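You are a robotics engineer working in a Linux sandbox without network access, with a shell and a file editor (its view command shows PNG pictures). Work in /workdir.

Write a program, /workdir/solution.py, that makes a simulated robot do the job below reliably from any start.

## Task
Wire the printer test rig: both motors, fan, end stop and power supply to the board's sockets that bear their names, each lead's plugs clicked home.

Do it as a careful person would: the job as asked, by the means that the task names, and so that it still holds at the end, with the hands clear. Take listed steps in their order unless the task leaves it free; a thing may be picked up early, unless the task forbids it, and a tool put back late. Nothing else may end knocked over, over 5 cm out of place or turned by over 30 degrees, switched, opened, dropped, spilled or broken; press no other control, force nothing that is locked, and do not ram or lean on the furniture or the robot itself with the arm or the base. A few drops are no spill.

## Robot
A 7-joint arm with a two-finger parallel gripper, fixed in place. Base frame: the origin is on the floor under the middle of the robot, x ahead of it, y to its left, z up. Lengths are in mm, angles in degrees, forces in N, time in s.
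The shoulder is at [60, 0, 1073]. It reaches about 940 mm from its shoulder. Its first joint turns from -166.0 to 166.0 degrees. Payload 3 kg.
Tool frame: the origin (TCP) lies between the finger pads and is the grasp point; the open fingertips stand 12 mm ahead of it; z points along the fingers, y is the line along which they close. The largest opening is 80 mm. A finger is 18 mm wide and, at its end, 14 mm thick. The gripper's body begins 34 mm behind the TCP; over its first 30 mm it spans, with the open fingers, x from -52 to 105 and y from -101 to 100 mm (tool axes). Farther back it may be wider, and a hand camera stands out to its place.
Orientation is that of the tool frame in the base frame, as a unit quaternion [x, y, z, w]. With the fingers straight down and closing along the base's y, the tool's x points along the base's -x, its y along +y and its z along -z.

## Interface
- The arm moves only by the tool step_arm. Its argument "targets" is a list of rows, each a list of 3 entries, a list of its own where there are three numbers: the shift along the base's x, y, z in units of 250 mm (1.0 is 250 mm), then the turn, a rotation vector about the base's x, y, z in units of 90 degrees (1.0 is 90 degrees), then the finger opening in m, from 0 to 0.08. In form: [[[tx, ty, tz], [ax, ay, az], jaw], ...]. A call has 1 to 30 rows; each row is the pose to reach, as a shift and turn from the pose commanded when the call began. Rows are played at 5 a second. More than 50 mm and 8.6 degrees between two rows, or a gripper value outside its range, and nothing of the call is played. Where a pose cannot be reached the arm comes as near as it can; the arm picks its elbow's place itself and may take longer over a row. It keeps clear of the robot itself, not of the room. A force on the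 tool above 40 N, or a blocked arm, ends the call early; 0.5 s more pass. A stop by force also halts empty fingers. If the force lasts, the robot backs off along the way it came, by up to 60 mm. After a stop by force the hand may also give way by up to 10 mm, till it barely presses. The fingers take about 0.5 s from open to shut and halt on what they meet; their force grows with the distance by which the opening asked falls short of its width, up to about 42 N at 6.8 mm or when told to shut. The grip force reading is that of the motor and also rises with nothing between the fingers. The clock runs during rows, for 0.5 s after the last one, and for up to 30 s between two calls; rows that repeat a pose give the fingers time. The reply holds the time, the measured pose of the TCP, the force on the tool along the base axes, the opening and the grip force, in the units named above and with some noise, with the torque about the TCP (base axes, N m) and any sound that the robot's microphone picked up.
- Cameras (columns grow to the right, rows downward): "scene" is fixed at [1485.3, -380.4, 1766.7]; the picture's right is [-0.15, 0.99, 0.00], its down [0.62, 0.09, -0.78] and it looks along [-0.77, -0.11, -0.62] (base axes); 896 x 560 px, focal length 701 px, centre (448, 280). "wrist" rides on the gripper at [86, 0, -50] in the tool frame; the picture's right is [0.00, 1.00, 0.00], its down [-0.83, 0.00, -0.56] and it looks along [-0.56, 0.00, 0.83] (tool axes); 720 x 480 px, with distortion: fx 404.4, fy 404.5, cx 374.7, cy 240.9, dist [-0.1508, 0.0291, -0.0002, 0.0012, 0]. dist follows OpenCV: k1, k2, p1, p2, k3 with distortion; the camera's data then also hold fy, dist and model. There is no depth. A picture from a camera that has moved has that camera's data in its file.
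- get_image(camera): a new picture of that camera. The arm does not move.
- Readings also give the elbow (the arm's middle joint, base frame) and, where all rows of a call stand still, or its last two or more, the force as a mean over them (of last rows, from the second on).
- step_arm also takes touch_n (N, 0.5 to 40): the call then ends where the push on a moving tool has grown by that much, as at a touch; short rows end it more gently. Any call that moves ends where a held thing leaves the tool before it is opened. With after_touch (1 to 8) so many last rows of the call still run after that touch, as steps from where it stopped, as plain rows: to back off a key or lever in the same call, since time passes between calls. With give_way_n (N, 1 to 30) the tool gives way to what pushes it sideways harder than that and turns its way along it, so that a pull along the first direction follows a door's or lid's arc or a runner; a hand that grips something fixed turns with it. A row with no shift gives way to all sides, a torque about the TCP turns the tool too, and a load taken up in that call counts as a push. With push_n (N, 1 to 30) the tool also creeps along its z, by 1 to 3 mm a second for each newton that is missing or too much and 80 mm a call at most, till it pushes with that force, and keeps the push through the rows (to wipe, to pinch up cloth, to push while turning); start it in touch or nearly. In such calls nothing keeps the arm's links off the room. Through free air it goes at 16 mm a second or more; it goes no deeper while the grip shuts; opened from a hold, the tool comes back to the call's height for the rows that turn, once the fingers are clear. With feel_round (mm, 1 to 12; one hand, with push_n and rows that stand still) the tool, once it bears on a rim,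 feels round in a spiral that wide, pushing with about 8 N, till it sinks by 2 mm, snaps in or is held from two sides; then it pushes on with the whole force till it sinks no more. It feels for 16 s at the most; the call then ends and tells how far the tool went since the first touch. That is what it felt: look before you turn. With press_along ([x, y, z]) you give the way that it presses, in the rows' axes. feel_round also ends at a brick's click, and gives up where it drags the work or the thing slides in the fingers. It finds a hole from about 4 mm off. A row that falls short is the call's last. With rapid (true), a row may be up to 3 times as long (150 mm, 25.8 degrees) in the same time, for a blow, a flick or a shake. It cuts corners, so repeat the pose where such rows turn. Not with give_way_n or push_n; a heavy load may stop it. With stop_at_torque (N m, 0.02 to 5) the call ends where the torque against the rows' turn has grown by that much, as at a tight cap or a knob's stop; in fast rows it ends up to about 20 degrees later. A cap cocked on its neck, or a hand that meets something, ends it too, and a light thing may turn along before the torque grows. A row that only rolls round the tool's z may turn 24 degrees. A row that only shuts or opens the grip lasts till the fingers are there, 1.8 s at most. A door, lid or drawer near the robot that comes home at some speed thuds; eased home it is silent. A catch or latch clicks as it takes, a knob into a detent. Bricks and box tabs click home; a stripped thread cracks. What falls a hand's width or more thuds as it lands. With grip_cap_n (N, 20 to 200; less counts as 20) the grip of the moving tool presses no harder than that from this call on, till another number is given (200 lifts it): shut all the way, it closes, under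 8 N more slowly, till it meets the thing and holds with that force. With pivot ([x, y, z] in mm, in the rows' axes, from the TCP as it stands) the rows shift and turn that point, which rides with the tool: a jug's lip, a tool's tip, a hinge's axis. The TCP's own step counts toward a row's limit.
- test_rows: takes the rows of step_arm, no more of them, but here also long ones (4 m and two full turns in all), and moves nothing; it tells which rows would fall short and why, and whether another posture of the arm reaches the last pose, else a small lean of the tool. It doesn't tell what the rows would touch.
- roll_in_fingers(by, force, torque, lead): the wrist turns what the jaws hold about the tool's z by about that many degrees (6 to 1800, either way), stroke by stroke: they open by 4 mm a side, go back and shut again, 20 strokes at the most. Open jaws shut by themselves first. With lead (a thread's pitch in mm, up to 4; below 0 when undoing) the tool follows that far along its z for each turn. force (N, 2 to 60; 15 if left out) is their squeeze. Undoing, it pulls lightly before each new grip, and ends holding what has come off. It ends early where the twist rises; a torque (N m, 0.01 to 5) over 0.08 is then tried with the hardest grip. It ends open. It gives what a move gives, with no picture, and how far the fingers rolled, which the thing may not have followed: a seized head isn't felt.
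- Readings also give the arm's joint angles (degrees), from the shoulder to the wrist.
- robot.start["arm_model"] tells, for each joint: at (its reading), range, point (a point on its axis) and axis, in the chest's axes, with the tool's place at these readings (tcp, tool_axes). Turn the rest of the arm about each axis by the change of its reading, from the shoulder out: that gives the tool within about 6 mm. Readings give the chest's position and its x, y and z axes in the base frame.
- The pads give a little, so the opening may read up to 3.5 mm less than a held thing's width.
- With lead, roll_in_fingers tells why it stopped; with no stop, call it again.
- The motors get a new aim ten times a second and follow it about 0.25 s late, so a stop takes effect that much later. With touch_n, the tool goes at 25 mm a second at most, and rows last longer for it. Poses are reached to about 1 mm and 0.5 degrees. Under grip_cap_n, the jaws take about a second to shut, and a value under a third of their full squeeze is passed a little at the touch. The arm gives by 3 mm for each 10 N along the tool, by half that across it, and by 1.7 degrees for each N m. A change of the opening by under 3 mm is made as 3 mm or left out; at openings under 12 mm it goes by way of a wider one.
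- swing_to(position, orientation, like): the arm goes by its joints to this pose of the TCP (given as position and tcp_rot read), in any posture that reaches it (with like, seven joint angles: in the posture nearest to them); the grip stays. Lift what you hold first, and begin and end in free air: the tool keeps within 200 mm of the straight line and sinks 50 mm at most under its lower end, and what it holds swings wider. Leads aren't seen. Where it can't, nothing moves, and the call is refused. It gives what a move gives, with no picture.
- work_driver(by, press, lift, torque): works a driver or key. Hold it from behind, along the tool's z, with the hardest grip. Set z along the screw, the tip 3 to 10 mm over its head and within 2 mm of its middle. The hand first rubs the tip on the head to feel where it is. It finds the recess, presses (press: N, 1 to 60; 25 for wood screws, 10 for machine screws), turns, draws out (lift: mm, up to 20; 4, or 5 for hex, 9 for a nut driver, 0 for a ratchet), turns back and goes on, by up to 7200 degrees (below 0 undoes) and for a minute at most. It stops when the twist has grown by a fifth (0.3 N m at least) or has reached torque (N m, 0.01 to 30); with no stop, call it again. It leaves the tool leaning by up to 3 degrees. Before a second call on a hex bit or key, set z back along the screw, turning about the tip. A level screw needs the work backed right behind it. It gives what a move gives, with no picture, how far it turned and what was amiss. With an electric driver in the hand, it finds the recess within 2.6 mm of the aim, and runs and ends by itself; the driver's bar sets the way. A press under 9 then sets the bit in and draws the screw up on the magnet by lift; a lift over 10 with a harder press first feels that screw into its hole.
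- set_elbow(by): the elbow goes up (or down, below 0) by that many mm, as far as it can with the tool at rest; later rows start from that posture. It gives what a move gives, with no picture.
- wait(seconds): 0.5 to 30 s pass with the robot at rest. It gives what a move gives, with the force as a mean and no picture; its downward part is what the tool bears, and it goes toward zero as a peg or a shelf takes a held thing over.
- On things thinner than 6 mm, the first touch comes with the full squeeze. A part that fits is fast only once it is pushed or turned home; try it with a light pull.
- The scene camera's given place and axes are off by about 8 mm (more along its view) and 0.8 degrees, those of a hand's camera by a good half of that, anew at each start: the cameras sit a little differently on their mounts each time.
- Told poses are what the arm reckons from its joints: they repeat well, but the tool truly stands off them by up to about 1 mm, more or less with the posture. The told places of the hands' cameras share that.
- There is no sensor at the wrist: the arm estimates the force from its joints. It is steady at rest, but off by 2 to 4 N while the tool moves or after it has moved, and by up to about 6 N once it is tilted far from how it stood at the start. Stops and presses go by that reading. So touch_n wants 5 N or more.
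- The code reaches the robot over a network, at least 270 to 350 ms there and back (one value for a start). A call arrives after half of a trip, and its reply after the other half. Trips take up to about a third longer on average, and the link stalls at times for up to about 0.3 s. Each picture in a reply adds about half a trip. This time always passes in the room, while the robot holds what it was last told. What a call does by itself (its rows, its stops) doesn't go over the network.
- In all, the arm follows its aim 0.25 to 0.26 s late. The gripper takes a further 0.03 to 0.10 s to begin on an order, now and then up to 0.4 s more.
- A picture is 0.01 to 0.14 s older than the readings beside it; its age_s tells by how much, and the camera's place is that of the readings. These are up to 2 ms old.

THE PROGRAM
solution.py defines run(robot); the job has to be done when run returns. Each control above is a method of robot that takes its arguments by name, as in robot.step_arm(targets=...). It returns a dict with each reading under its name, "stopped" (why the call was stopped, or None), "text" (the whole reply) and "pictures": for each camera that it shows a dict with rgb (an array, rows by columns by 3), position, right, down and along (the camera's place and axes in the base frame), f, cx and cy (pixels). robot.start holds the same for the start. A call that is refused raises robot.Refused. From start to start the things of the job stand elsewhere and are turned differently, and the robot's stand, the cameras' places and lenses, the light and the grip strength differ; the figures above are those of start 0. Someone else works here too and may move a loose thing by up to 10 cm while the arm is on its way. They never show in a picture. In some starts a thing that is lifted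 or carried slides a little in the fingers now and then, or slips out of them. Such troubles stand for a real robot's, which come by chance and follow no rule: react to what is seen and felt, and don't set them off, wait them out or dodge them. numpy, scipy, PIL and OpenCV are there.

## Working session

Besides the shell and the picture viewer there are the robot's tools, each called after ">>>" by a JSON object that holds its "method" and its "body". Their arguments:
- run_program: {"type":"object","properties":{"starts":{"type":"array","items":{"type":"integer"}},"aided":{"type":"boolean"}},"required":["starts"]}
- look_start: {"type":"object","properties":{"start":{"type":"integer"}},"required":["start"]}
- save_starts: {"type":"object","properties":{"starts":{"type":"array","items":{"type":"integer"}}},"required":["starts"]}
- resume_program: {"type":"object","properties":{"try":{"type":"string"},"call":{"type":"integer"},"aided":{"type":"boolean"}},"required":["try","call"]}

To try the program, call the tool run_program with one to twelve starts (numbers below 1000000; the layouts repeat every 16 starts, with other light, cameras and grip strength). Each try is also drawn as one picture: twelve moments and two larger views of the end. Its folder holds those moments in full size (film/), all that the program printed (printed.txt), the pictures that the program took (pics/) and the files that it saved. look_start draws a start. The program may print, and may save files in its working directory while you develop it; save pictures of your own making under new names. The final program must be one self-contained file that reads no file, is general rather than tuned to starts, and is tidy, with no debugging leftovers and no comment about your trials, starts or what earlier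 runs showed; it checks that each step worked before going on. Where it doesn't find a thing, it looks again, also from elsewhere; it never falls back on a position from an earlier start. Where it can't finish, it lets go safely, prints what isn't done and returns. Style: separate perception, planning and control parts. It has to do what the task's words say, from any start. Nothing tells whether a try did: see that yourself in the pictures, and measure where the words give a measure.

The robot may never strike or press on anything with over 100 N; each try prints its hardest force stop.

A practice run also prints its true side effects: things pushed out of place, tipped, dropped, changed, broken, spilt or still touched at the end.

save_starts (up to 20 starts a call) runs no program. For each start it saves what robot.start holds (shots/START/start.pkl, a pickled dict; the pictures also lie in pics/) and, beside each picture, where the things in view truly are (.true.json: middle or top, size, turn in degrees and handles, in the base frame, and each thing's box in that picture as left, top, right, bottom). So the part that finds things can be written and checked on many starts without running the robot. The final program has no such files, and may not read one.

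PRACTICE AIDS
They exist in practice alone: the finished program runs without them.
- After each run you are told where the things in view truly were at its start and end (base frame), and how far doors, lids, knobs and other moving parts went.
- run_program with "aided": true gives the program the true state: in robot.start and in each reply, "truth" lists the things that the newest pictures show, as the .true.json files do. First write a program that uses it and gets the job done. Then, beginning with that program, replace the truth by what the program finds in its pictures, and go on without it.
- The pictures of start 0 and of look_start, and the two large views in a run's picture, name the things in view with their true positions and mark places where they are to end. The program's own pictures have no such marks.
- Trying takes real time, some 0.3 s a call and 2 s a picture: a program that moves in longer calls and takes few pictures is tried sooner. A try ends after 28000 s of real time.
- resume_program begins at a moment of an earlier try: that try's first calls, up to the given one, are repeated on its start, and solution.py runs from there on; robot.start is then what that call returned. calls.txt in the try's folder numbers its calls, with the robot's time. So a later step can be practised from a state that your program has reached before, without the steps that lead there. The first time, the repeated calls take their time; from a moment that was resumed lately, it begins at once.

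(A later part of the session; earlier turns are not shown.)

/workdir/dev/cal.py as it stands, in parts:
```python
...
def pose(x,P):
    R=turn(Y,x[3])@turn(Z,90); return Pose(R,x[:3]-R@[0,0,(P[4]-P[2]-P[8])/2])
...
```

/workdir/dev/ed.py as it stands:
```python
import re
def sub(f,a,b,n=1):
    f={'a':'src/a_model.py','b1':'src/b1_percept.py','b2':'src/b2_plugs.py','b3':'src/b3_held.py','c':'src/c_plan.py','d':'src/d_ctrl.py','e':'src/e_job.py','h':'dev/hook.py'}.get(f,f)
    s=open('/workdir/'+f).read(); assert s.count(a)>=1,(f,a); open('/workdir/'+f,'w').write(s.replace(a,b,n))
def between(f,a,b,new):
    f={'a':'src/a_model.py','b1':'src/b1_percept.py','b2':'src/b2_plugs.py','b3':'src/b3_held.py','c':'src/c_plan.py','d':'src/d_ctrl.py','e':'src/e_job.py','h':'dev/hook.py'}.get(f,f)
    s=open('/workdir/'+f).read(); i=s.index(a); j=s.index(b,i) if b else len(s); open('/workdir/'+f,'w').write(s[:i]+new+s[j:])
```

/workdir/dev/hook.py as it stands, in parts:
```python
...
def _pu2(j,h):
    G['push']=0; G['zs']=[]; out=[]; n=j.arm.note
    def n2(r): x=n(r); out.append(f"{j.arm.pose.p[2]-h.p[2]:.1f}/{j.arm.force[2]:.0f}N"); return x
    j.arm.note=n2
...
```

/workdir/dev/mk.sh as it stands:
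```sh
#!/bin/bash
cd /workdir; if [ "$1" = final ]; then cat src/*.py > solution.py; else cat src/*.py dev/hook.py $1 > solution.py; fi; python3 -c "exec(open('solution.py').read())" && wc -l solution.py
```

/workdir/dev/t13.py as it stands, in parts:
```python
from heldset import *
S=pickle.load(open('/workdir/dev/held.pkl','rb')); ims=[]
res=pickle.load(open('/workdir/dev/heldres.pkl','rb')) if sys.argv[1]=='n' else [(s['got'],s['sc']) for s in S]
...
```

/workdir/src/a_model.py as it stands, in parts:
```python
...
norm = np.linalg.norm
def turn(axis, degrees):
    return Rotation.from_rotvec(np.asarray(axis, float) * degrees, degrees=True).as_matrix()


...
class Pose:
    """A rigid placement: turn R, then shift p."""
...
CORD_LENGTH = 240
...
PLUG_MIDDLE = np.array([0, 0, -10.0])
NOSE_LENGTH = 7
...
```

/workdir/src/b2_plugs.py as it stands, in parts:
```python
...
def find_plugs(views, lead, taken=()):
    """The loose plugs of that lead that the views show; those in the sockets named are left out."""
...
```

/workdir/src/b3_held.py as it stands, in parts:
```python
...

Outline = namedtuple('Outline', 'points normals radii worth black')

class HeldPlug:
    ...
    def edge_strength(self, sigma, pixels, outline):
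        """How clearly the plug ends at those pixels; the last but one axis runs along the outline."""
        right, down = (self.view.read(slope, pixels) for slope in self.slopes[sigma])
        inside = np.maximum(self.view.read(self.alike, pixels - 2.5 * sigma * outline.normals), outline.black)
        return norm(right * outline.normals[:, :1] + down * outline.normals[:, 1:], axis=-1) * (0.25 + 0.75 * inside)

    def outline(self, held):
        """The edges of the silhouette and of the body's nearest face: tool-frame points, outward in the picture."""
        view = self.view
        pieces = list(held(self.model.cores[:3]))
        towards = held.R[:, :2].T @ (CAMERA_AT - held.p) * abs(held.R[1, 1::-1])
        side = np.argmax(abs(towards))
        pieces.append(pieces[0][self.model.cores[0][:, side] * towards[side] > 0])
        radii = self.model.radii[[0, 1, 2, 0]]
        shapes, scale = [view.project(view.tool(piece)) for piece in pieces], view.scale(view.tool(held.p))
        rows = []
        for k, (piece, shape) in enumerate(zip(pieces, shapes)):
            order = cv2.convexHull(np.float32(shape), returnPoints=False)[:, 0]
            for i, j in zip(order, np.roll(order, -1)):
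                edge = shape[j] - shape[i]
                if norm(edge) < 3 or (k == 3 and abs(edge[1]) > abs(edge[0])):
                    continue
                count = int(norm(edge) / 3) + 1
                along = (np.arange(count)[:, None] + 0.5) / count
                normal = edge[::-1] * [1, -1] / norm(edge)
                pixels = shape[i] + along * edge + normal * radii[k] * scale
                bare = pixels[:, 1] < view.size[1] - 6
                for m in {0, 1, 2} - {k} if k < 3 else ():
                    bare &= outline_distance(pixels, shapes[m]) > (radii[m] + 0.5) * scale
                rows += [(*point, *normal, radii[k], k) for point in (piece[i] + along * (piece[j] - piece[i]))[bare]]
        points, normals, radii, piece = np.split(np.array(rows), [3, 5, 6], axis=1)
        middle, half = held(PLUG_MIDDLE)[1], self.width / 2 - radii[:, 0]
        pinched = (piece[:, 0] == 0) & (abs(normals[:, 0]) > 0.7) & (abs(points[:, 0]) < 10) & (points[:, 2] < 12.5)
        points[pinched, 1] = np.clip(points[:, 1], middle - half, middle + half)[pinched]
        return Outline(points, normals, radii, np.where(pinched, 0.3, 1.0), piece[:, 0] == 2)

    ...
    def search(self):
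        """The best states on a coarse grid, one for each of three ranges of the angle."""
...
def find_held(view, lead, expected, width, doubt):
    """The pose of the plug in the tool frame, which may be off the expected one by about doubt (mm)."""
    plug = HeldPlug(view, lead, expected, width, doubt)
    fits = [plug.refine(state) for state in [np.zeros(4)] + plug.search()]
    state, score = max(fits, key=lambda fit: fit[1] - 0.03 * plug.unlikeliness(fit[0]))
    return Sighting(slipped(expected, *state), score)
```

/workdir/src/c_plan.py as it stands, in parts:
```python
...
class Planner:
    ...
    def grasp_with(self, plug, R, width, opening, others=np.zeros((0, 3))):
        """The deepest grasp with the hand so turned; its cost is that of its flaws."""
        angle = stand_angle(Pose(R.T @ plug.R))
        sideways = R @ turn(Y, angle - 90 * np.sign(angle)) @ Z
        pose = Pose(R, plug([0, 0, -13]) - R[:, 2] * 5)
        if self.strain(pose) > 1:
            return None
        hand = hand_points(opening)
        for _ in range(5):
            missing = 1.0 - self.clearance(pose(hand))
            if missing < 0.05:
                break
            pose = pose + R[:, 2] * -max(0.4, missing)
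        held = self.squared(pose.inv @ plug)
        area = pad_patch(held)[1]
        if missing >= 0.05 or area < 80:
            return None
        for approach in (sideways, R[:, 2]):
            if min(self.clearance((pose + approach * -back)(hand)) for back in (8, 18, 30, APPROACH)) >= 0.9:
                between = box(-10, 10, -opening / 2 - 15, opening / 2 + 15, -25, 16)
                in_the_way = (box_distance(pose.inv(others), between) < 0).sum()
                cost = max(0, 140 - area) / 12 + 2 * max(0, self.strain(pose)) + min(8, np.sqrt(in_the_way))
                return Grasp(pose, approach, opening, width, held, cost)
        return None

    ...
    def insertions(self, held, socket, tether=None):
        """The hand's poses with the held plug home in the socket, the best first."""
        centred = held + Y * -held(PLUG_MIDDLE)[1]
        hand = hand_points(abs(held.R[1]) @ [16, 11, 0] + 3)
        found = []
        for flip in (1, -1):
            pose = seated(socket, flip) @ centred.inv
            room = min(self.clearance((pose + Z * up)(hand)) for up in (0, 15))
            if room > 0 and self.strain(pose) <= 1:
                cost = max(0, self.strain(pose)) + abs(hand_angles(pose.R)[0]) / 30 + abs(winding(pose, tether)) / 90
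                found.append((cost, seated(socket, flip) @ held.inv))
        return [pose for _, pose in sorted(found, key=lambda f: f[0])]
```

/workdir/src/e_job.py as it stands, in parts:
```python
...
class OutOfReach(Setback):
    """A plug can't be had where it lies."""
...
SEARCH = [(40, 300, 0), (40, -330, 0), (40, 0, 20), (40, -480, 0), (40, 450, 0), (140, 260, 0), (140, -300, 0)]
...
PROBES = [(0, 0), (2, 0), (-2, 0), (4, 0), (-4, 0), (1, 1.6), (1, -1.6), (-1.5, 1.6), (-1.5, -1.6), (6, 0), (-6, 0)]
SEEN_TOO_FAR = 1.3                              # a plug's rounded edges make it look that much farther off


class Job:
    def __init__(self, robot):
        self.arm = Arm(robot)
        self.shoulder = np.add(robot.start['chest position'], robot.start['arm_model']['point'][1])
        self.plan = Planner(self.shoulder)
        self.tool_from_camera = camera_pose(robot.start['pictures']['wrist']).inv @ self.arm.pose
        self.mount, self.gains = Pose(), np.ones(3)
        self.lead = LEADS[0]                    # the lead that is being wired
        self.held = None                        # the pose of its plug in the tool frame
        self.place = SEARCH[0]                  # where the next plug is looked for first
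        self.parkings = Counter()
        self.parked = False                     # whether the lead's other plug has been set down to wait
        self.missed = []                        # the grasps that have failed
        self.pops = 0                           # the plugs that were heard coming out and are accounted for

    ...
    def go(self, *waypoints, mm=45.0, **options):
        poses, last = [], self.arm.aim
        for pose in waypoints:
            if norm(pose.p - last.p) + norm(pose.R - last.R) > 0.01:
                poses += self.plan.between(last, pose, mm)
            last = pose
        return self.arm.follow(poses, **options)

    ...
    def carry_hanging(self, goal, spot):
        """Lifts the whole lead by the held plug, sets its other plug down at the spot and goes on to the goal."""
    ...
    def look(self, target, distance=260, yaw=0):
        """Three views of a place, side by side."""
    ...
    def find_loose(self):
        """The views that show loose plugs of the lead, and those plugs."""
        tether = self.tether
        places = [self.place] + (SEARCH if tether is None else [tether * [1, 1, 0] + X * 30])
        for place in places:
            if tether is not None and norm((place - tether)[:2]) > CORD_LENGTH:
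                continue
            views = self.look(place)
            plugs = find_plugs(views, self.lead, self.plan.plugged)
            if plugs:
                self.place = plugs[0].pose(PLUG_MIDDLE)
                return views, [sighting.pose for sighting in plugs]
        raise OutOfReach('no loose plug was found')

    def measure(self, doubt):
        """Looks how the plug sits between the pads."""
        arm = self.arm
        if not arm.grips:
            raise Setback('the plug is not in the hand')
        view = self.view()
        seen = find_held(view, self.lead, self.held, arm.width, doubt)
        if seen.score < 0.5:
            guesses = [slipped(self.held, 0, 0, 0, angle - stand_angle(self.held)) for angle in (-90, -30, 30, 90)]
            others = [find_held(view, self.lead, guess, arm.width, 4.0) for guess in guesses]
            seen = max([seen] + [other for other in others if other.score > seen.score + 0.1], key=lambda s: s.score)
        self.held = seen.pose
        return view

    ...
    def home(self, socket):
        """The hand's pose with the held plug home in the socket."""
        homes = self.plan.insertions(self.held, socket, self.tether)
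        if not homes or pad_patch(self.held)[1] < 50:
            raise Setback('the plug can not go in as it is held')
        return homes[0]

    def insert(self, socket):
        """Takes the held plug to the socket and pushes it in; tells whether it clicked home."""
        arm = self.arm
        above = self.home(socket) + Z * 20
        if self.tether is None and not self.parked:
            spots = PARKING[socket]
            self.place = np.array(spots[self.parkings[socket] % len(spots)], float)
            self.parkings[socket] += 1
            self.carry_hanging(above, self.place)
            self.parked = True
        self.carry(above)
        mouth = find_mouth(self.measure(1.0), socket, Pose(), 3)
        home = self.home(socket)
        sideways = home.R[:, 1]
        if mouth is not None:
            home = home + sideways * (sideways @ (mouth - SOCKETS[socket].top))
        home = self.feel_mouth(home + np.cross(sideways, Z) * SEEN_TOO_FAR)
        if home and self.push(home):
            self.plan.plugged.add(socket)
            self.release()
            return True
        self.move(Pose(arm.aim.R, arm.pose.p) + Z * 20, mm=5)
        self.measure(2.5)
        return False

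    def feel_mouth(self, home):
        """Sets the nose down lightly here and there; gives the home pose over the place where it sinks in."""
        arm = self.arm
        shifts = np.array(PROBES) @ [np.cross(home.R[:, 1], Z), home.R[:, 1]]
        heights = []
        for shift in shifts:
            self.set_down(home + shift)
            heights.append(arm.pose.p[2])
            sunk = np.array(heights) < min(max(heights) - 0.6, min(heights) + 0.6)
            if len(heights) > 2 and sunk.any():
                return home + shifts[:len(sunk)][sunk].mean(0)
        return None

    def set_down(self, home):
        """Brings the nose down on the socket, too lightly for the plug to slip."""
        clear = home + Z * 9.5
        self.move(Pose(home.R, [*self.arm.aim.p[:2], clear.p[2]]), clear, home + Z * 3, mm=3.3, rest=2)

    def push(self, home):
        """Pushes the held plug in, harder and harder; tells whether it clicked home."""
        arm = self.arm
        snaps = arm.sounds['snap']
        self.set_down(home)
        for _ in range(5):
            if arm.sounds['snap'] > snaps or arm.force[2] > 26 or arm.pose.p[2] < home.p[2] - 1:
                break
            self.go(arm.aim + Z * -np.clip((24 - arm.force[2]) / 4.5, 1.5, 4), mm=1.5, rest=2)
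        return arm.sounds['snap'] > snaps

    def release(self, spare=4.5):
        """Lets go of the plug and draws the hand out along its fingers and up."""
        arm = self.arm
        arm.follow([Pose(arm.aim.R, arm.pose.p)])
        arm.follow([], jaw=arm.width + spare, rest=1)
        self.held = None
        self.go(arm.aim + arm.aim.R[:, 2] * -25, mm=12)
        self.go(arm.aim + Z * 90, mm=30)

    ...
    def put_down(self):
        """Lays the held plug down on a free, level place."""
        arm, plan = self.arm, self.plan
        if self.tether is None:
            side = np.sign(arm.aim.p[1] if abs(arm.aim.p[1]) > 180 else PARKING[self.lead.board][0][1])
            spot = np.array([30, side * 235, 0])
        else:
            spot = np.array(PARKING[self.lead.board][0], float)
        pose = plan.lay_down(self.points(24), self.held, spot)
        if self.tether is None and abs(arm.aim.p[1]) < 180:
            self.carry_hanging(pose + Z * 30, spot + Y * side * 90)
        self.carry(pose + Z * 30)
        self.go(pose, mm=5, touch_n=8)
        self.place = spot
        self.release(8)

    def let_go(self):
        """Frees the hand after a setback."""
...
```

View /workdir/v/b.png

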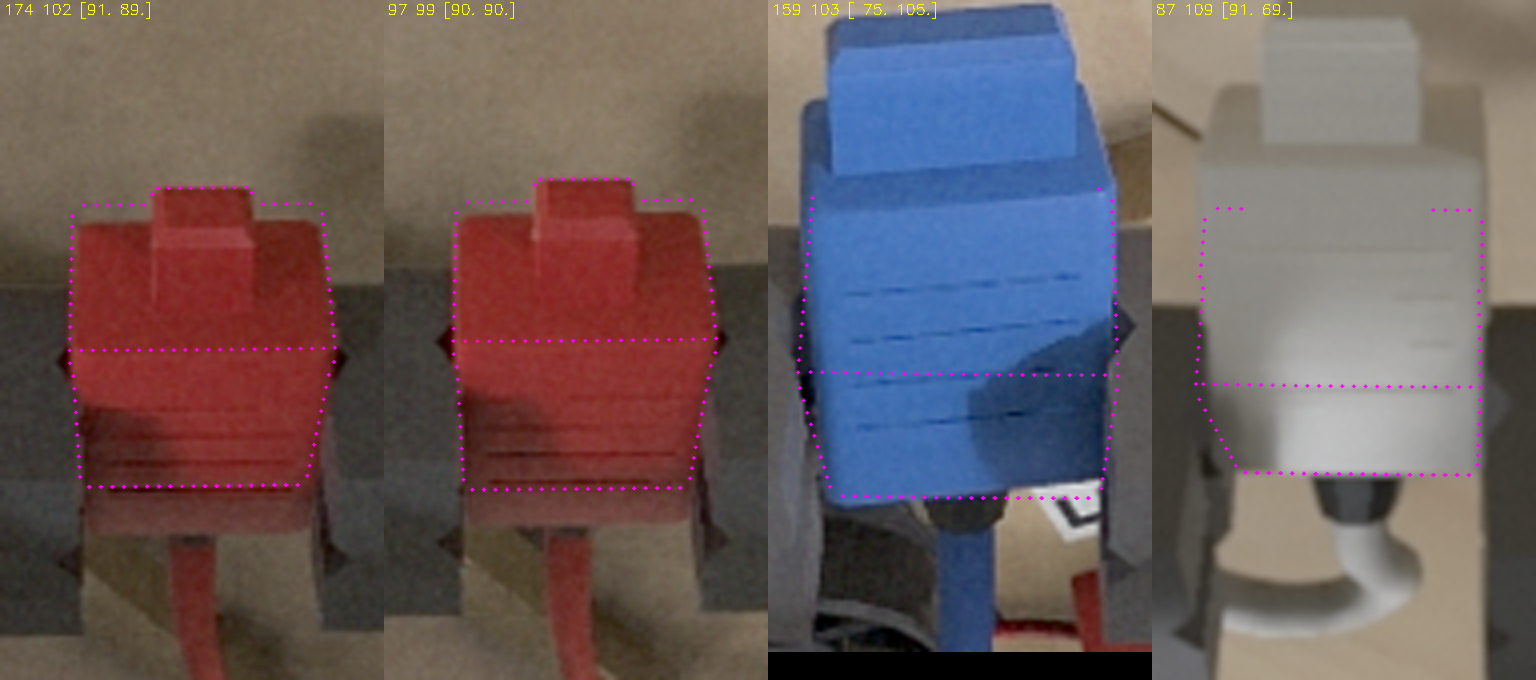

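```bash
cd /workdir && cat > /tmp/e4.py <<'E'
import sys; sys.path.insert(0,'/workdir/dev')
from ed import *
sub('b3',"radii worth black'","radii worth any_colour'")
sub('b3',"outline.black","outline.any_colour")
sub('b3',"piece[:, 0] == 2)","(piece[:, 0] == 2) | (normals[:, 1] > 0.7))")
sub('b3',"0.03 * plug.unlikeliness","0.04 * plug.unlikeliness")
sub('e',"if seen.score < 0.5:\n            guesses","if seen.score < 0.58:\n            guesses")
sub('e',"SEEN_TOO_FAR = 1.3                              # a plug's rounded edges make it look that much farther off\n",
"""# The push (N) and the plug's tilt, try by try: the catch only takes a plug that is straight to a few degrees.
PUSHES = [(16, 0), (16, 4), (16, -4), (17, 8), (17, -8), (20, 0), (20, 5), (20, -5), (20, 12), (20, -12)]
CATCH_DEPTH = 3.5                               # how far the nose goes in before it meets the catch
""")
sub('e',"home = self.feel_mouth(home + np.cross(sideways, Z) * SEEN_TOO_FAR)","home = self.feel_mouth(home)")
between('e',"    def push(self, home):","    def release(self",'''    def push(self, home):
        """Pushes the held plug against the catch and rocks it about its tip; tells whether it clicked home."""
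        arm = self.arm
        snaps = arm.sounds['snap']
        self.set_down(home)
        tip = (arm.aim @ self.held)(Z * NOSE_LENGTH)
        sink = 0.0
        for force, tilt in PUSHES[:1] + PUSHES:
            sink += np.clip((force - arm.force[2]) / 3.8, -1, 3)
            R = turn(home.R[:, 1], tilt)
            self.go(Pose(R, tip - R @ tip) @ (home + Z * 3) + Z * -sink, mm=1.5, rest=2)
            if arm.sounds['snap'] > snaps:
                return True
            if arm.hitch or (arm.pose @ self.held)(Z * NOSE_LENGTH)[2] < tip[2] - 3.5:
                break
        return False

''')
sub('e',"""CATCH_DEPTH = 3.5                               # how far the nose goes in before it meets the catch
""","")
sub('e',"""            sunk = np.array(heights) < min(max(heights) - 0.6, min(heights) + 0.6)
""","""            if heights[-1] < home.p[2] + 3.6:
                return None
            sunk = np.array(heights) < min(max(heights) - 0.6, min(heights) + 0.6)
""")
sub('c',"- R[:, 2] * 5)","- R[:, 2] * 6.3)")
sub('c',"if room > 0 and","if room > -0.7 and")
sub('e',"self.release(8)\n\n    def let_go","self.release(22)\n\n    def let_go")
sub('h',"""out.append(f"{j.arm.pose.p[2]-h.p[2]:.1f}/{j.arm.force[2]:.0f}N")""","""out.append(f"{(j.arm.pose@j.held)(Z*7)[2]-(h@j.held)(Z*7)[2]:.1f}/{j.arm.force[2]:.0f}")""")
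# search order
sub('e',"        self.place = SEARCH[0]                  # where the next plug is looked for first\n","        self.places = {}                        # where a lead's loose plug was last seen or put\n        self.search = list(SEARCH)              # where else to look, the last place that had a lead first\n")
between('e',"        places = [self.place] +","    def measure(",'''        known = [self.places[self.lead]] if self.lead in self.places else []
        for place in known + (self.search if tether is None else [tether * [1, 1, 0] + X * 30]):
            if tether is not None and norm((place - tether)[:2]) > CORD_LENGTH:
                continue
            views = self.look(place)
            plugs = find_plugs(views, self.lead, self.plan.plugged)
            if plugs:
                self.search.sort(key=lambda other: other is not place)
                self.places[self.lead] = plugs[0].pose(PLUG_MIDDLE)
                return views, [sighting.pose for sighting in plugs]
        raise OutOfReach('no loose plug was found')

''')
sub('e',"self.place = np.array(spots[","self.places[self.lead] = np.array(spots[")
sub('e',"self.carry_hanging(above, self.place)","self.carry_hanging(above, self.places[self.lead])")
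sub('e',"self.place = spot","self.places[self.lead] = spot")
E
python3 /tmp/e4.py; dev/mk.sh; grep -n "self.place\b" src/*.py
```

```text
1616 solution.py
```

>>> {"method": "run_program", "body": {"starts": [7,0,14], "aided": true}}

```text
start 7: the program ran to its end; ended at 971 s after 463 calls; force stops 0; side effects: none; picture: runs/027_start7/film.png
truly, at the start (base frame, mm): green motor lead middle [778.0, 259.0, 883.0]; green plug middle [723.0, 311.0, 885.0], turned -116.0 degrees; green plug middle [702.0, 268.0, 885.0], turned -116.0 degrees; red fan lead middle [654.0, 221.0, 883.0]; red plug middle [583.0, 251.0, 885.0], turned -95.0 degrees; red plug middle [580.0, 203.0, 885.0], turned -95.0 degrees; yellow power lead middle [749.0, -300.0, 883.0]; yellow plug middle [673.0, -292.0, 885.0], turned -78.0 degrees; yellow plug middle [683.0, -339.0, 885.0], turned -78.0 degrees; white switch lead middle [660.0, -448.0, 883.0]; white plug middle [597.0, -405.0, 885.0], turned -108.0 degrees; white plug middle [584.0, -450.0, 885.0], turned -105.0 degrees; blue motor lead middle [686.0, -512.0, 883.0]; blue plug middle [612.0, -509.0, 885.0], turned -74.0 degrees; blue plug middle [619.0, -547.0, 885.0], turned -78.0 degrees; wire brush middle [840.0, 190.0, 900.0], turned -87.0 degrees
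truly, at the end (base frame, mm): green motor lead middle [657.0, -44.0, 935.0]; green plug middle [656.0, 17.0, 903.0], turned 15.0 degrees; green plug middle [612.0, -22.0, 915.0], turned -91.0 degrees; red fan lead middle [668.0, -89.0, 947.0]; red plug middle [676.0, -159.0, 914.0], turned -89.0 degrees; red plug middle [613.0, -56.0, 915.0], turned -91.0 degrees; yellow power lead middle [749.0, -300.0, 883.0]; yellow plug middle [673.0, -292.0, 885.0], turned -78.0 degrees; yellow plug middle [683.0, -339.0, 885.0], turned -78.0 degrees; white switch lead middle [660.0, -448.0, 883.0]; white plug middle [597.0, -405.0, 885.0], turned -108.0 degrees; white plug middle [584.0, -450.0, 885.0], turned -105.0 degrees; blue motor lead middle [686.0, -512.0, 883.0]; blue plug middle [612.0, -509.0, 885.0], turned -74.0 degrees; blue plug middle [619.0, -547.0, 885.0], turned -78.0 degrees; frame corner screw middle [820.0, -178.0, 902.0], turned to 0.0 degrees (shut 0.0, open 1440.0)
truly, parts that move: frame corner screw turns from 0 (shut) to 1440 (open) degrees: 0 at the start, 0 to 0 on the way, 0 at the end
 0.] hand [-0.1 16.1  0. ]
   push 5.7/6 5.0/10 5.0/13 3.8/12 2.9/13 -0.2/9 True grip 22.8
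[388|837] pick green Y MOTOR
   #90 plug [35.9 75.3 25.8] dir 158 dip -21 roll 63 sc 0.84 err [-2.6  0.4 -0.6] 105
   grasp [-52.1 -20.  -16. ] [44.7 72.9 38.1] open 28 w 11.0 cost 25.8 others 814
Y motor lead: no plug can be gripped where it lies, so it is laid anew
[394|843] unplug green board Y MOTOR
   took w 15.6 f 23.1 off [-0.4 -0.4  1.1]
     [398] [-3.7 33.7 68.1] F [-0.2 -2.3 -0.1] w 15.6 23.3  pop
   #91 held [0.6 1.1 7.7] 15 sc 0.71 w 15.6 exp [-1.2  9.1] 13 true [-1.3 -0.   8.9] [15, 11]
[399|855] insert green board Y MOTOR
   #92 held [0.3 1.3 8.5] 21 sc 0.71 w 15.3 exp [0.6 7.7] 15 true [-0.8  0.3  9.3] [22, 8]
   mouth [ 0. -0.  0.]
   probes [6.4, 7.4, 5.8] -> [-2. -0.] hand [ 0.1 21.4 -0.2]
   push 5.9/6 5.4/11 5.3/16 4.0/10 2.3/11 0.6/10 True grip 22.6
[416|892] pick green Y MOTOR
   #95 none; truth [array([43.4, 70.9, 22.5]), array([ 0.7, 32.4, 36.2])]
   #98 none; truth [array([43.4, 70.9, 22.5]), array([ 0.7, 32.4, 36.2])]
Y motor lead: no loose plug was found, so it is laid anew
[428|906] unplug green board Y MOTOR
   took w 15.6 f 23.0 off [-0.8 -0.3  0.7]
     [432] [-3.7 34.  68.8] F [-0.6  1.2 -0.4] w 15.6 22.6  pop
   #99 held [-0.2  1.1  7.5] 18 sc 0.66 w 15.6 exp [-1.6  8.8] 13 true [-2.3  0.6  8.4] [17, 9]
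[433|917] insert green board Y MOTOR
   #100 held [-0.9  1.2  7.9] 18 sc 0.64 w 15.6 exp [-0.2  7.5] 18 true [-1.9 -0.1  8.7] [20, 16]
   mouth [-0.1 -0.   0. ]
   probes [6.4, 7.6, 6.5] -> [-1. -0.] hand [ 0.2 18.2 -0.2]
   push 6.4/6 5.7/10 4.6/12 4.1/13 1.1/8 True grip 23.5
[449|953] pick yellow board POWER
   #103 none; truth [array([  60.9, -237.4,    5.7]), array([  71.1, -284.3,    5.7])]
     [460] [ -20.4 -359.8  166.6] F [-0.3 -0.9  0.2] w 80.1 0.0 SHORT 
power lead: a pose is out of reach
   REFUSED step_arm 0.0881 is not a number from 0 to 0.08
Traceback (most recent call last):
  File "solution.py", line 1211, in look
    self.move(pose)
    ~~~~~~~~~^^^^^^
  File "solution.py", line 1162, in move
    raise Setback(self.arm.hitch)
<run_path>.Setback: a pose is out of reach

During handling of the above exception, another exception occurred:

Traceback (most recent call last):
Refused: 0.0881 is not a number from 0 to 0.08
cpu 139

start 0: the program ran to its end; ended at 1528 s after 754 calls; force stops 0; side effects: rig green lead b is still touched; rig green lead is still touched; picture: runs/027_start0/film.png
truly, at the start (base frame, mm): green motor lead middle [735.0, -179.0, 884.0]; green plug middle [744.0, -102.0, 885.0], turned -169.0 degrees; green plug middle [697.0, -113.0, 885.0], turned -169.0 degrees; red fan lead middle [728.0, -249.0, 883.0]; red plug middle [679.0, -190.0, 886.0], turned -121.0 degrees; red plug middle [655.0, -231.0, 885.0], turned -124.0 degrees; yellow power lead middle [422.0, -678.0, 883.0]; yellow plug middle [401.0, -604.0, 885.0], turned -146.0 degrees; yellow plug middle [361.0, -631.0, 885.0], turned -146.0 degrees; white switch lead middle [316.0, -638.0, 883.0]; white plug middle [259.0,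 -582.0, 885.0], turned -106.0 degrees; white plug middle [246.0, -628.0, 885.0], turned -106.0 degrees; blue motor lead middle [208.0, -751.0, 883.0]; blue plug middle [192.0, -676.0, 885.0], turned -150.0 degrees; blue plug middle [151.0, -700.0, 885.0], turned -150.0 degrees; frame corner screw middle [560.0, -600.0, 902.0], turned to 0.0 degrees (shut 0.0, open 1440.0)
truly, at the end (base frame, mm): green motor lead middle [658.0, -208.0, 917.0]; green plug middle [719.0, -142.0, 885.0], turned 175.0 degrees; green plug middle [646.0, -209.0, 916.0], turned -141.0 degrees; red fan lead middle [508.0, -434.0, 948.0]; red plug middle [472.0, -484.0, 914.0], turned -134.0 degrees; red plug middle [500.0, -367.0, 915.0], turned -136.0 degrees; yellow power lead middle [595.0, -342.0, 946.0]; yellow plug middle [549.0, -319.0, 915.0], turned -136.0 degrees; white switch lead middle [444.0, -444.0, 977.0]; white plug middle [477.0, -390.0, 915.0], turned -135.0 degrees; white plug middle [410.0, -457.0, 914.0], turned -135.0 degrees; blue motor lead middle [521.0, -430.0, 959.0]; blue plug middle [454.0, -413.0, 915.0], turned -133.0 degrees; blue plug middle [588.0, -396.0, 950.0], turned -135.0 degrees; wire brush middle [834.0, -354.0, 900.0], turned -132.0 degrees; glass wash jar middle [679.0, -509.0, 925.0], turned -135.0 degrees
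truly, parts that move: frame corner screw turns from 0 (shut) to 1440 (open) degrees: 0 at the start, 0 to 0 on the way, 0 at the end
9 held [0.5 1.  9.9] 49 sc 0.55 w 10.2 exp [-1.9 11.3] 21 true [ 2.9 -0.5  8.4] [25, 25]
   #149 held [3.4 0.8 8.1] -92 sc 0.63 w 10.2 exp [-1.9 11.3] -90 true [ 2.9 -0.5  8.4] [25, 25]
   #149 held [5.3 0.9 7.8] -22 sc 0.62 w 10.2 exp [-1.9 11.3] -30 true [ 2.9 -0.5  8.4] [25, 25]
   #149 held [-1.6  1.  11.4] 60 sc 0.52 w 10.2 exp [-1.9 11.3] 30 true [ 2.9 -0.5  8.4] [25, 25]
   #149 held [3.1 1.  8.3] 85 sc 0.64 w 10.2 exp [-1.9 11.3] 90 true [ 2.9 -0.5  8.4] [25, 25]
[704|1436] stand_up green Y MOTOR
   walls [(0.2, [83.0, -28.0, 60.0], 90)]
     [706] [ 82.9 -19.2  83.3] F [-1.6  2.2  4.4] w 10.2 28.5 stopped in row 4: the force on the tool changed by as much as was aske 
Y motor lead: something is in the way of the plug
[707|1444] put_down green 
     [713] [ 76.2 128.3 155.3] F [-1.8 -0.   1.9] w 32.2 0.0 SHORT 
[713|1458] pick green Y MOTOR
   #152 none; truth [array([ 1.8, 31.5, 36. ]), array([ 44. , 124.6,  57.9])]
   #155 plug [ 42.6 123.8  57.5] dir -147 dip 51 roll 57 sc 0.74 err [-1.3 -0.8 -0.4] 73
   grasp [  2.9 -10.  -16. ] [ 45.2 126.6  65.8] open 24 w 11.0 cost 14.1 others 2177
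   took w 12.4 f 27.6 off [1.  1.  3.2]
Y motor lead: the fingers did not close squarely on the plug
[734|1497] pick green Y MOTOR
     [735] [-16.4 199.5 223.2] F [-1.8  0.5  2.5] w 80.0 0.1  pop
     [737] [-17.3 124.6 223.1] F [-2.1 -0.2  1.6] w 80.0 0.0  thud
   #159 none; truth [array([ -7.4, 311.8,   5.5]), array([ -8.1, 215.8,   9.6])]
   #162 plug [ -8.1 218.4   7.3] dir 84 dip 0 roll 76 sc 0.76 err [ 0.   2.7 -2.3] 158
   grasp [-96.5 -20.    0. ] [ -8.8 212.   16.8] open 28 w 11.0 cost 14.2 others 273
   took w 10.8 f 31.2 off [0.1 0.2 0.6]
   #164 held [-5.3  1.2  9.8] 88 sc 0.61 w 10.2 exp [ 2.4 11.6] 71 true [-3.1  2.6  9.7] [-25, -15]
[753|1526] stand_up green Y MOTOR
   walls []
Y motor lead: the plug can not be stood up as it is held
Traceback (most recent call last):
  File "solution.py", line 1548, in g
    try: r=f(*a,**k)
           ~^^^^^^^^
  File "solution.py", line 1312, in stand_up
    raise Setback('the plug can not be stood up as it is held')
<run_path>.Setback: the plug can not be stood up as it is held

During handling of the above exception, another exception occurred:

Traceback (most recent call last):
  File "solution.py", line 1484, in wire
    self.let_go()
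    ~~~~~~~~~~~^^
  File "solution.py", line 1604, in _lg2
    if G['setbacks']>MAXSET: raise Enough()
                             ^^^^^^^^^^^^^^
<run_path>.Enough
cpu 170

start 14: the program ran to its end; ended at 1085 s after 521 calls; force stops 0; side effects: none; picture: runs/027_start14/film.png
truly, at the start (base frame, mm): green motor lead middle [780.0, 416.0, 883.0]; green plug middle [710.0, 448.0, 885.0], turned -96.0 degrees; green plug middle [705.0, 400.0, 885.0], turned -96.0 degrees; red fan lead middle [815.0, 330.0, 883.0]; red plug middle [743.0, 357.0, 885.0], turned -92.0 degrees; red plug middle [742.0, 309.0, 885.0], turned -92.0 degrees; yellow power lead middle [750.0, -186.0, 883.0]; yellow plug middle [680.0, -153.0, 885.0], turned -97.0 degrees; yellow plug middle [674.0, -201.0, 885.0], turned -97.0 degrees; white switch lead middle [885.0, -230.0, 883.0]; white plug middle [814.0, -205.0, 885.0], turned -90.0 degrees; white plug middle [810.0, -252.0, 885.0], turned -92.0 degrees; blue motor lead middle [770.0, -316.0, 883.0]; blue plug middle [697.0, -339.0, 885.0], turned -54.0 degrees; blue plug middle [725.0, -378.0, 885.0], turned -54.0 degrees
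truly, at the end (base frame, mm): green motor lead middle [781.0, 98.0, 951.0]; green plug middle [795.0, 57.0, 950.0], turned -90.0 degrees; green plug middle [713.0, 127.0, 915.0], turned -90.0 degrees; red fan lead middle [767.0, 59.0, 952.0]; red plug middle [776.0, -8.0, 914.0], turned -89.0 degrees; red plug middle [714.0, 94.0, 915.0], turned -91.0 degrees; yellow power lead middle [726.0, 235.0, 925.0]; yellow plug middle [705.0, 276.0, 891.0], turned -154.0 degrees; yellow plug middle [715.0, 161.0, 915.0], turned 90.0 degrees; white switch lead middle [885.0, -230.0, 883.0]; white plug middle [814.0, -205.0, 885.0], turned -90.0 degrees; white plug middle [810.0, -252.0, 885.0], turned -92.0 degrees; blue motor lead middle [770.0, -316.0, 883.0]; blue plug middle [697.0, -339.0, 885.0], turned -54.0 degrees; blue plug middle [725.0, -378.0, 885.0], turned -54.0 degrees; glass wash jar middle [940.0, 120.0, 925.0], turned -90.0 degrees
truly, parts that move: frame corner screw turns from 0 (shut) to 1440 (open) degrees: 0 at the start, 0 to 0 on the way, 0 at the end
.1] [52, 102]
   #104 held [5.9 1.3 8.5] 61 sc 0.57 w 15.3 exp [-4.3 14.4] 30 true [2.4 0.2 7.1] [52, 102]
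   #104 held [3.5 1.3 6.6] 103 sc 0.85 w 15.3 exp [-4.3 14.4] 90 true [2.4 0.2 7.1] [52, 102]
   mouth [0.3 0.1 0. ]
power lead: the plug can not go in as it is held
[464|964] put_down yellow 
[472|984] pick yellow board POWER
   #107 plug [ 43.4 226.    7.1] dir 151 dip 1 roll 31 sc 0.91 err [ 1.7  0.4 -1.7] 178
   #107 plug [ 24.7 294.8   4.5] dir -29 dip -2 roll 6 sc 0.79 err [-0.9  1.7 -1.4] 178
   grasp [-38.8  -0.   -8. ] [ 46.9 225.6  16.9] open 30 w 16.0 cost 11.8 others 131
   grasp [150.8  -0.    0. ] [ 22.1 296.2  13. ] open 30 w 16.0 cost 2.2 others 58
   took w 15.3 f 24.0 off [ 0.3 -0.   1.5]
   #109 held [4.6 1.4 7.9] 91 sc 0.91 w 15.3 exp [2.7 9.5] 90 true [4.4 1.5 7.8] [90, 90]
[485|1006] stand_up yellow board POWER
   walls [(2.7, [56.0, 164.0, 41.0], 90), (4.7, [19.0, 142.0, 50.0], 90)]
   #110 held [ 2.1  1.4 10.1] 76 sc 0.79 w 15.3 exp [-0.2 12.9] 21 true [2.9 1.1 8.1] [-28, 78]
[490|1018] stand_up yellow board POWER
   walls [(0.1, [56.0, 164.0, 41.0], 90), (0.8, [19.0, 142.0, 50.0], 90)]
   #111 held [-2.1  1.5 15.6] 23 sc 0.74 w 15.0 exp [-2.6 13.3] 21 true [-2.8  0.9 14.5] [22, 28]
[495|1028] insert yellow board POWER
   #112 held [-2.1  1.4 15.4] 22 sc 0.73 w 15.0 exp [-2.1 15.6] 23 true [-3.7  0.7 15.1] [22, 24]
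   mouth [-0.6  0.1  0. ]
   probes [6.3, 7.1, 6.2] -> [-1. -0.] hand [ 0.  21.8 -0. ]
   push 6.2/6 5.9/9 4.8/12 4.2/11 3.5/12 0.5/9 True grip 23.9
[512|1068] pick yellow POWER SUPPLY
   #115 plug [ -7.2 181.3   9.9] dir -135 dip -15 roll 83 sc 0.90 err [ 0.4  1.4 -1.8] 112
   #115 plug [-1.1 68.9 37.7] dir -46 dip -4 roll 32 sc 0.72 err [-3.2  3.6  1.4] 89
   grasp [ 74.7 -20.   -0. ] [ -4.2 187.   19.6] open 34 w 11.0 cost 13.4 others 283
   grasp [133.9 -10.  -24. ] [-5.7 70.  43.2] open 31 w 16.0 cost 13.1 others 2667
power lead: the plug has moved
Traceback (most recent call last):
  File "solution.py", line 1548, in g
    try: r=f(*a,**k)
           ~^^^^^^^^
  File "solution.py", line 1287, in pick
    raise Setback('the plug has moved')
<run_path>.Setback: the plug has moved

During handling of the above exception, another exception occurred:

Traceback (most recent call last):
  File "solution.py", line 1484, in wire
    self.let_go()
    ~~~~~~~~~~~^^
  File "solution.py", line 1604, in _lg2
    if G['setbacks']>MAXSET: raise Enough()
                             ^^^^^^^^^^^^^^
<run_path>.Enough
cpu 133
```

```bash
cd /workdir && cat > dev/pr.sh <<'E'
#!/bin/bash
# pr.sh RUN START from to [pattern to drop]
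f=$(ls -d /workdir/runs/$(printf %03d $1)_start$2)/printed.txt
awk -v a=${3:-0} -v b=${4:-99999} '/^\[[0-9]+\|/{split(substr($1,2),x,"|"); n=x[1]+0} n>=a&&n<=b' $f | grep -v -E "${5:-walls|mouth|took|probes|^  File|^    [a-z~ ]*[a-z~^]}" | sed -E 's/ +/ /g; s/\[ /[/g; s/ \]/]/g; s/stopped in row ([0-9]+): (.{25}).*/STOP\1 \2/' | cut -c1-130
E
chmod +x dev/pr.sh; dev/pr.sh 27 7 0 390 "walls|mouth|took|probes|held|grasp" | head -90
```

```text
[0|0] find_rig red 
 rig [613.2 -54.4 879.6] -0.16 mount [6.6 -0.8 5.] [-0.36, -0.29, 0.35] [0.9599999785423279, 0.9900000095367432, 1.059999942779541
[10|17] pick red board FAN
 #7 plug [-33.2 257.8 6.] dir 175 dip -2 roll 1 sc 0.94 err [0.2 0.6 0.3] 2
 #7 plug [-29.4 305.5 6.1] dir 176 dip -2 roll 0 sc 0.94 err [1.2 0.3 0.4] 2
[23|39] stand_up red board FAN
[28|53] insert red board FAN
 push 6.1/7 5.2/11 3.9/11 3.2/13 0.3/10 True grip 22.7
[44|91] pick red FAN
 #14 plug [92.3 114.7 47.5] dir 98 dip 3 roll 6 sc 0.92 err [-0.2 0.5 -0.3] 4
[57|112] stand_up red FAN
[63|130] stand_up red FAN
[68|138] insert red FAN
 push 5.5/6 4.8/11 3.5/11 3.1/13 1.2/12 0.5/12 True grip 22.7
[85|175] pick green board Y MOTOR
 #22 plug [89.4 323.1 5.4] dir 154 dip 0 roll 0 sc 0.92 err [1. 0.7 -0.4] 0
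 #22 plug [110.2 366.4 5.3] dir 154 dip 0 roll 9 sc 0.91 err [1.1 0.9 -0.4] 1
[98|195] stand_up green board Y MOTOR
[103|209] stand_up green board Y MOTOR
[108|221] insert green board Y MOTOR
 push 5.3/8 4.5/10 3.5/13 3.1/14 1.1/8 True grip 23.3
[124|258] pick green Y MOTOR
 #30 plug [85.4 94.7 49.4] dir 88 dip 17 roll 10 sc 0.91 err [-0. 0.6 -0.5] 4
[137|277] stand_up green Y MOTOR
[138|280] put_down green 
[144|292] pick green Y MOTOR
 #35 plug [59.4 131.2 47.6] dir 139 dip 7 roll 1 sc 0.93 err [0.6 -0. -1.2] 2
[157|312] stand_up green Y MOTOR
[162|329] insert green Y MOTOR
[165|343] put_down green 
[171|356] pick green Y MOTOR
 #42 plug [70.7 68.9 18.3] dir -143 dip 9 roll 82 sc 0.91 err [2. 0.8 -1.5] 107
Y motor lead: no plug can be gripped where it lies, so it is laid anew
[177|363] unplug green board Y MOTOR
 [181] [-3.5 32.7 67.4] F [-0.3 -2. -0.6] w 15.6 22.9 pop
[182|384] insert green board Y MOTOR
 push 5.2/6 4.1/13 4.0/14 3.2/12 3.0/16 2.6/15 -0.1/7 True grip 23.0
[200|426] pick green Y MOTOR
 #47 none; truth [array([28. , 74.6, 23.7]), array([-2.2, 33.4, 37.2])]
 #50 plug [28.7 75.6 23.8] dir -168 dip -1 roll 79 sc 0.91 err [0.7 1. 0.1] 1
[219|455] stand_up green Y MOTOR
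[224|469] stand_up green Y MOTOR
[229|477] insert green Y MOTOR
[230|480] put_down green 
[236|494] pick green Y MOTOR
 #57 plug [62.1 115.9 49.] dir -150 dip -1 roll 76 sc 0.92 err [1.2 0.1 -1.7] 2
[249|516] stand_up green Y MOTOR
[254|533] insert green Y MOTOR
[255|539] put_down green 
[261|553] pick green Y MOTOR
 #63 plug [55.4 110.3 49.6] dir -142 dip -1 roll 79 sc 0.93 err [0.5 0.4 -1.1] 2
[274|577] stand_up green Y MOTOR
[279|591] stand_up green Y MOTOR
[284|605] insert green Y MOTOR
[291|627] insert green Y MOTOR
[292|629] put_down green 
[299|646] pick green Y MOTOR
 #72 plug [54. 53.7 18.4] dir -133 dip -1 roll 54 sc 0.88 err [0.7 1.6 -0.3] 175
Y motor lead: no plug can be gripped where it lies, so it is laid anew
[305|654] unplug green board Y MOTOR
 [309] [-3.6 34.1 68.2] F [0.2 -0.6 -0.3] w 15.3 22.9 pop
[310|670] insert green board Y MOTOR
 push 5.9/5 5.4/13 5.4/13 3.9/11 2.9/13 0.1/7 True grip 23.2
[327|709] pick green Y MOTOR
 #77 plug [24.6 76. 26.3] dir 173 dip -18 roll 74 sc 0.90 err [0.3 0.2 -0.3] 118
Y motor lead: no plug can be gripped where it lies, so it is laid anew
[333|714] unplug green board Y MOTOR
 [337] [-3.8 33.6 68.5] F [0.5 -1.1 -0.7] w 15.3 23.3 pop
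[338|734] insert green board Y MOTOR
 push 6.0/6 4.7/10 4.3/12 3.9/12 0.5/8 True grip 22.8
[354|772] pick green Y MOTOR
 #82 none; truth [array([41.4, 72.9, 23.5]), array([-1.3, 32.4, 36.2])]
 #85 none; truth [array([41.4, 72.9, 23.5]), array([-1.3, 32.4, 36.2])]
Y motor lead: no loose plug was found, so it is laid anew
[366|786] unplug green board Y MOTOR
 [370] [-3.9 33.4 68.2] F [-0.8 -1.3 0.] w 15.6 23.0 pop
[371|796] insert green board Y MOTOR
 push 5.7/6 5.0/10 5.0/13 3.8/12 2.9/13 -0.2/9 True grip 22.8
[388|837] pick green Y MOTOR
 #90 plug [35.9 75.3 25.8] dir 158 dip -21 roll 63 sc 0.84 err [-2.6 0.4 -0.6] 105
Y motor lead: no plug can be gripped where it lies, so it is laid anew
```

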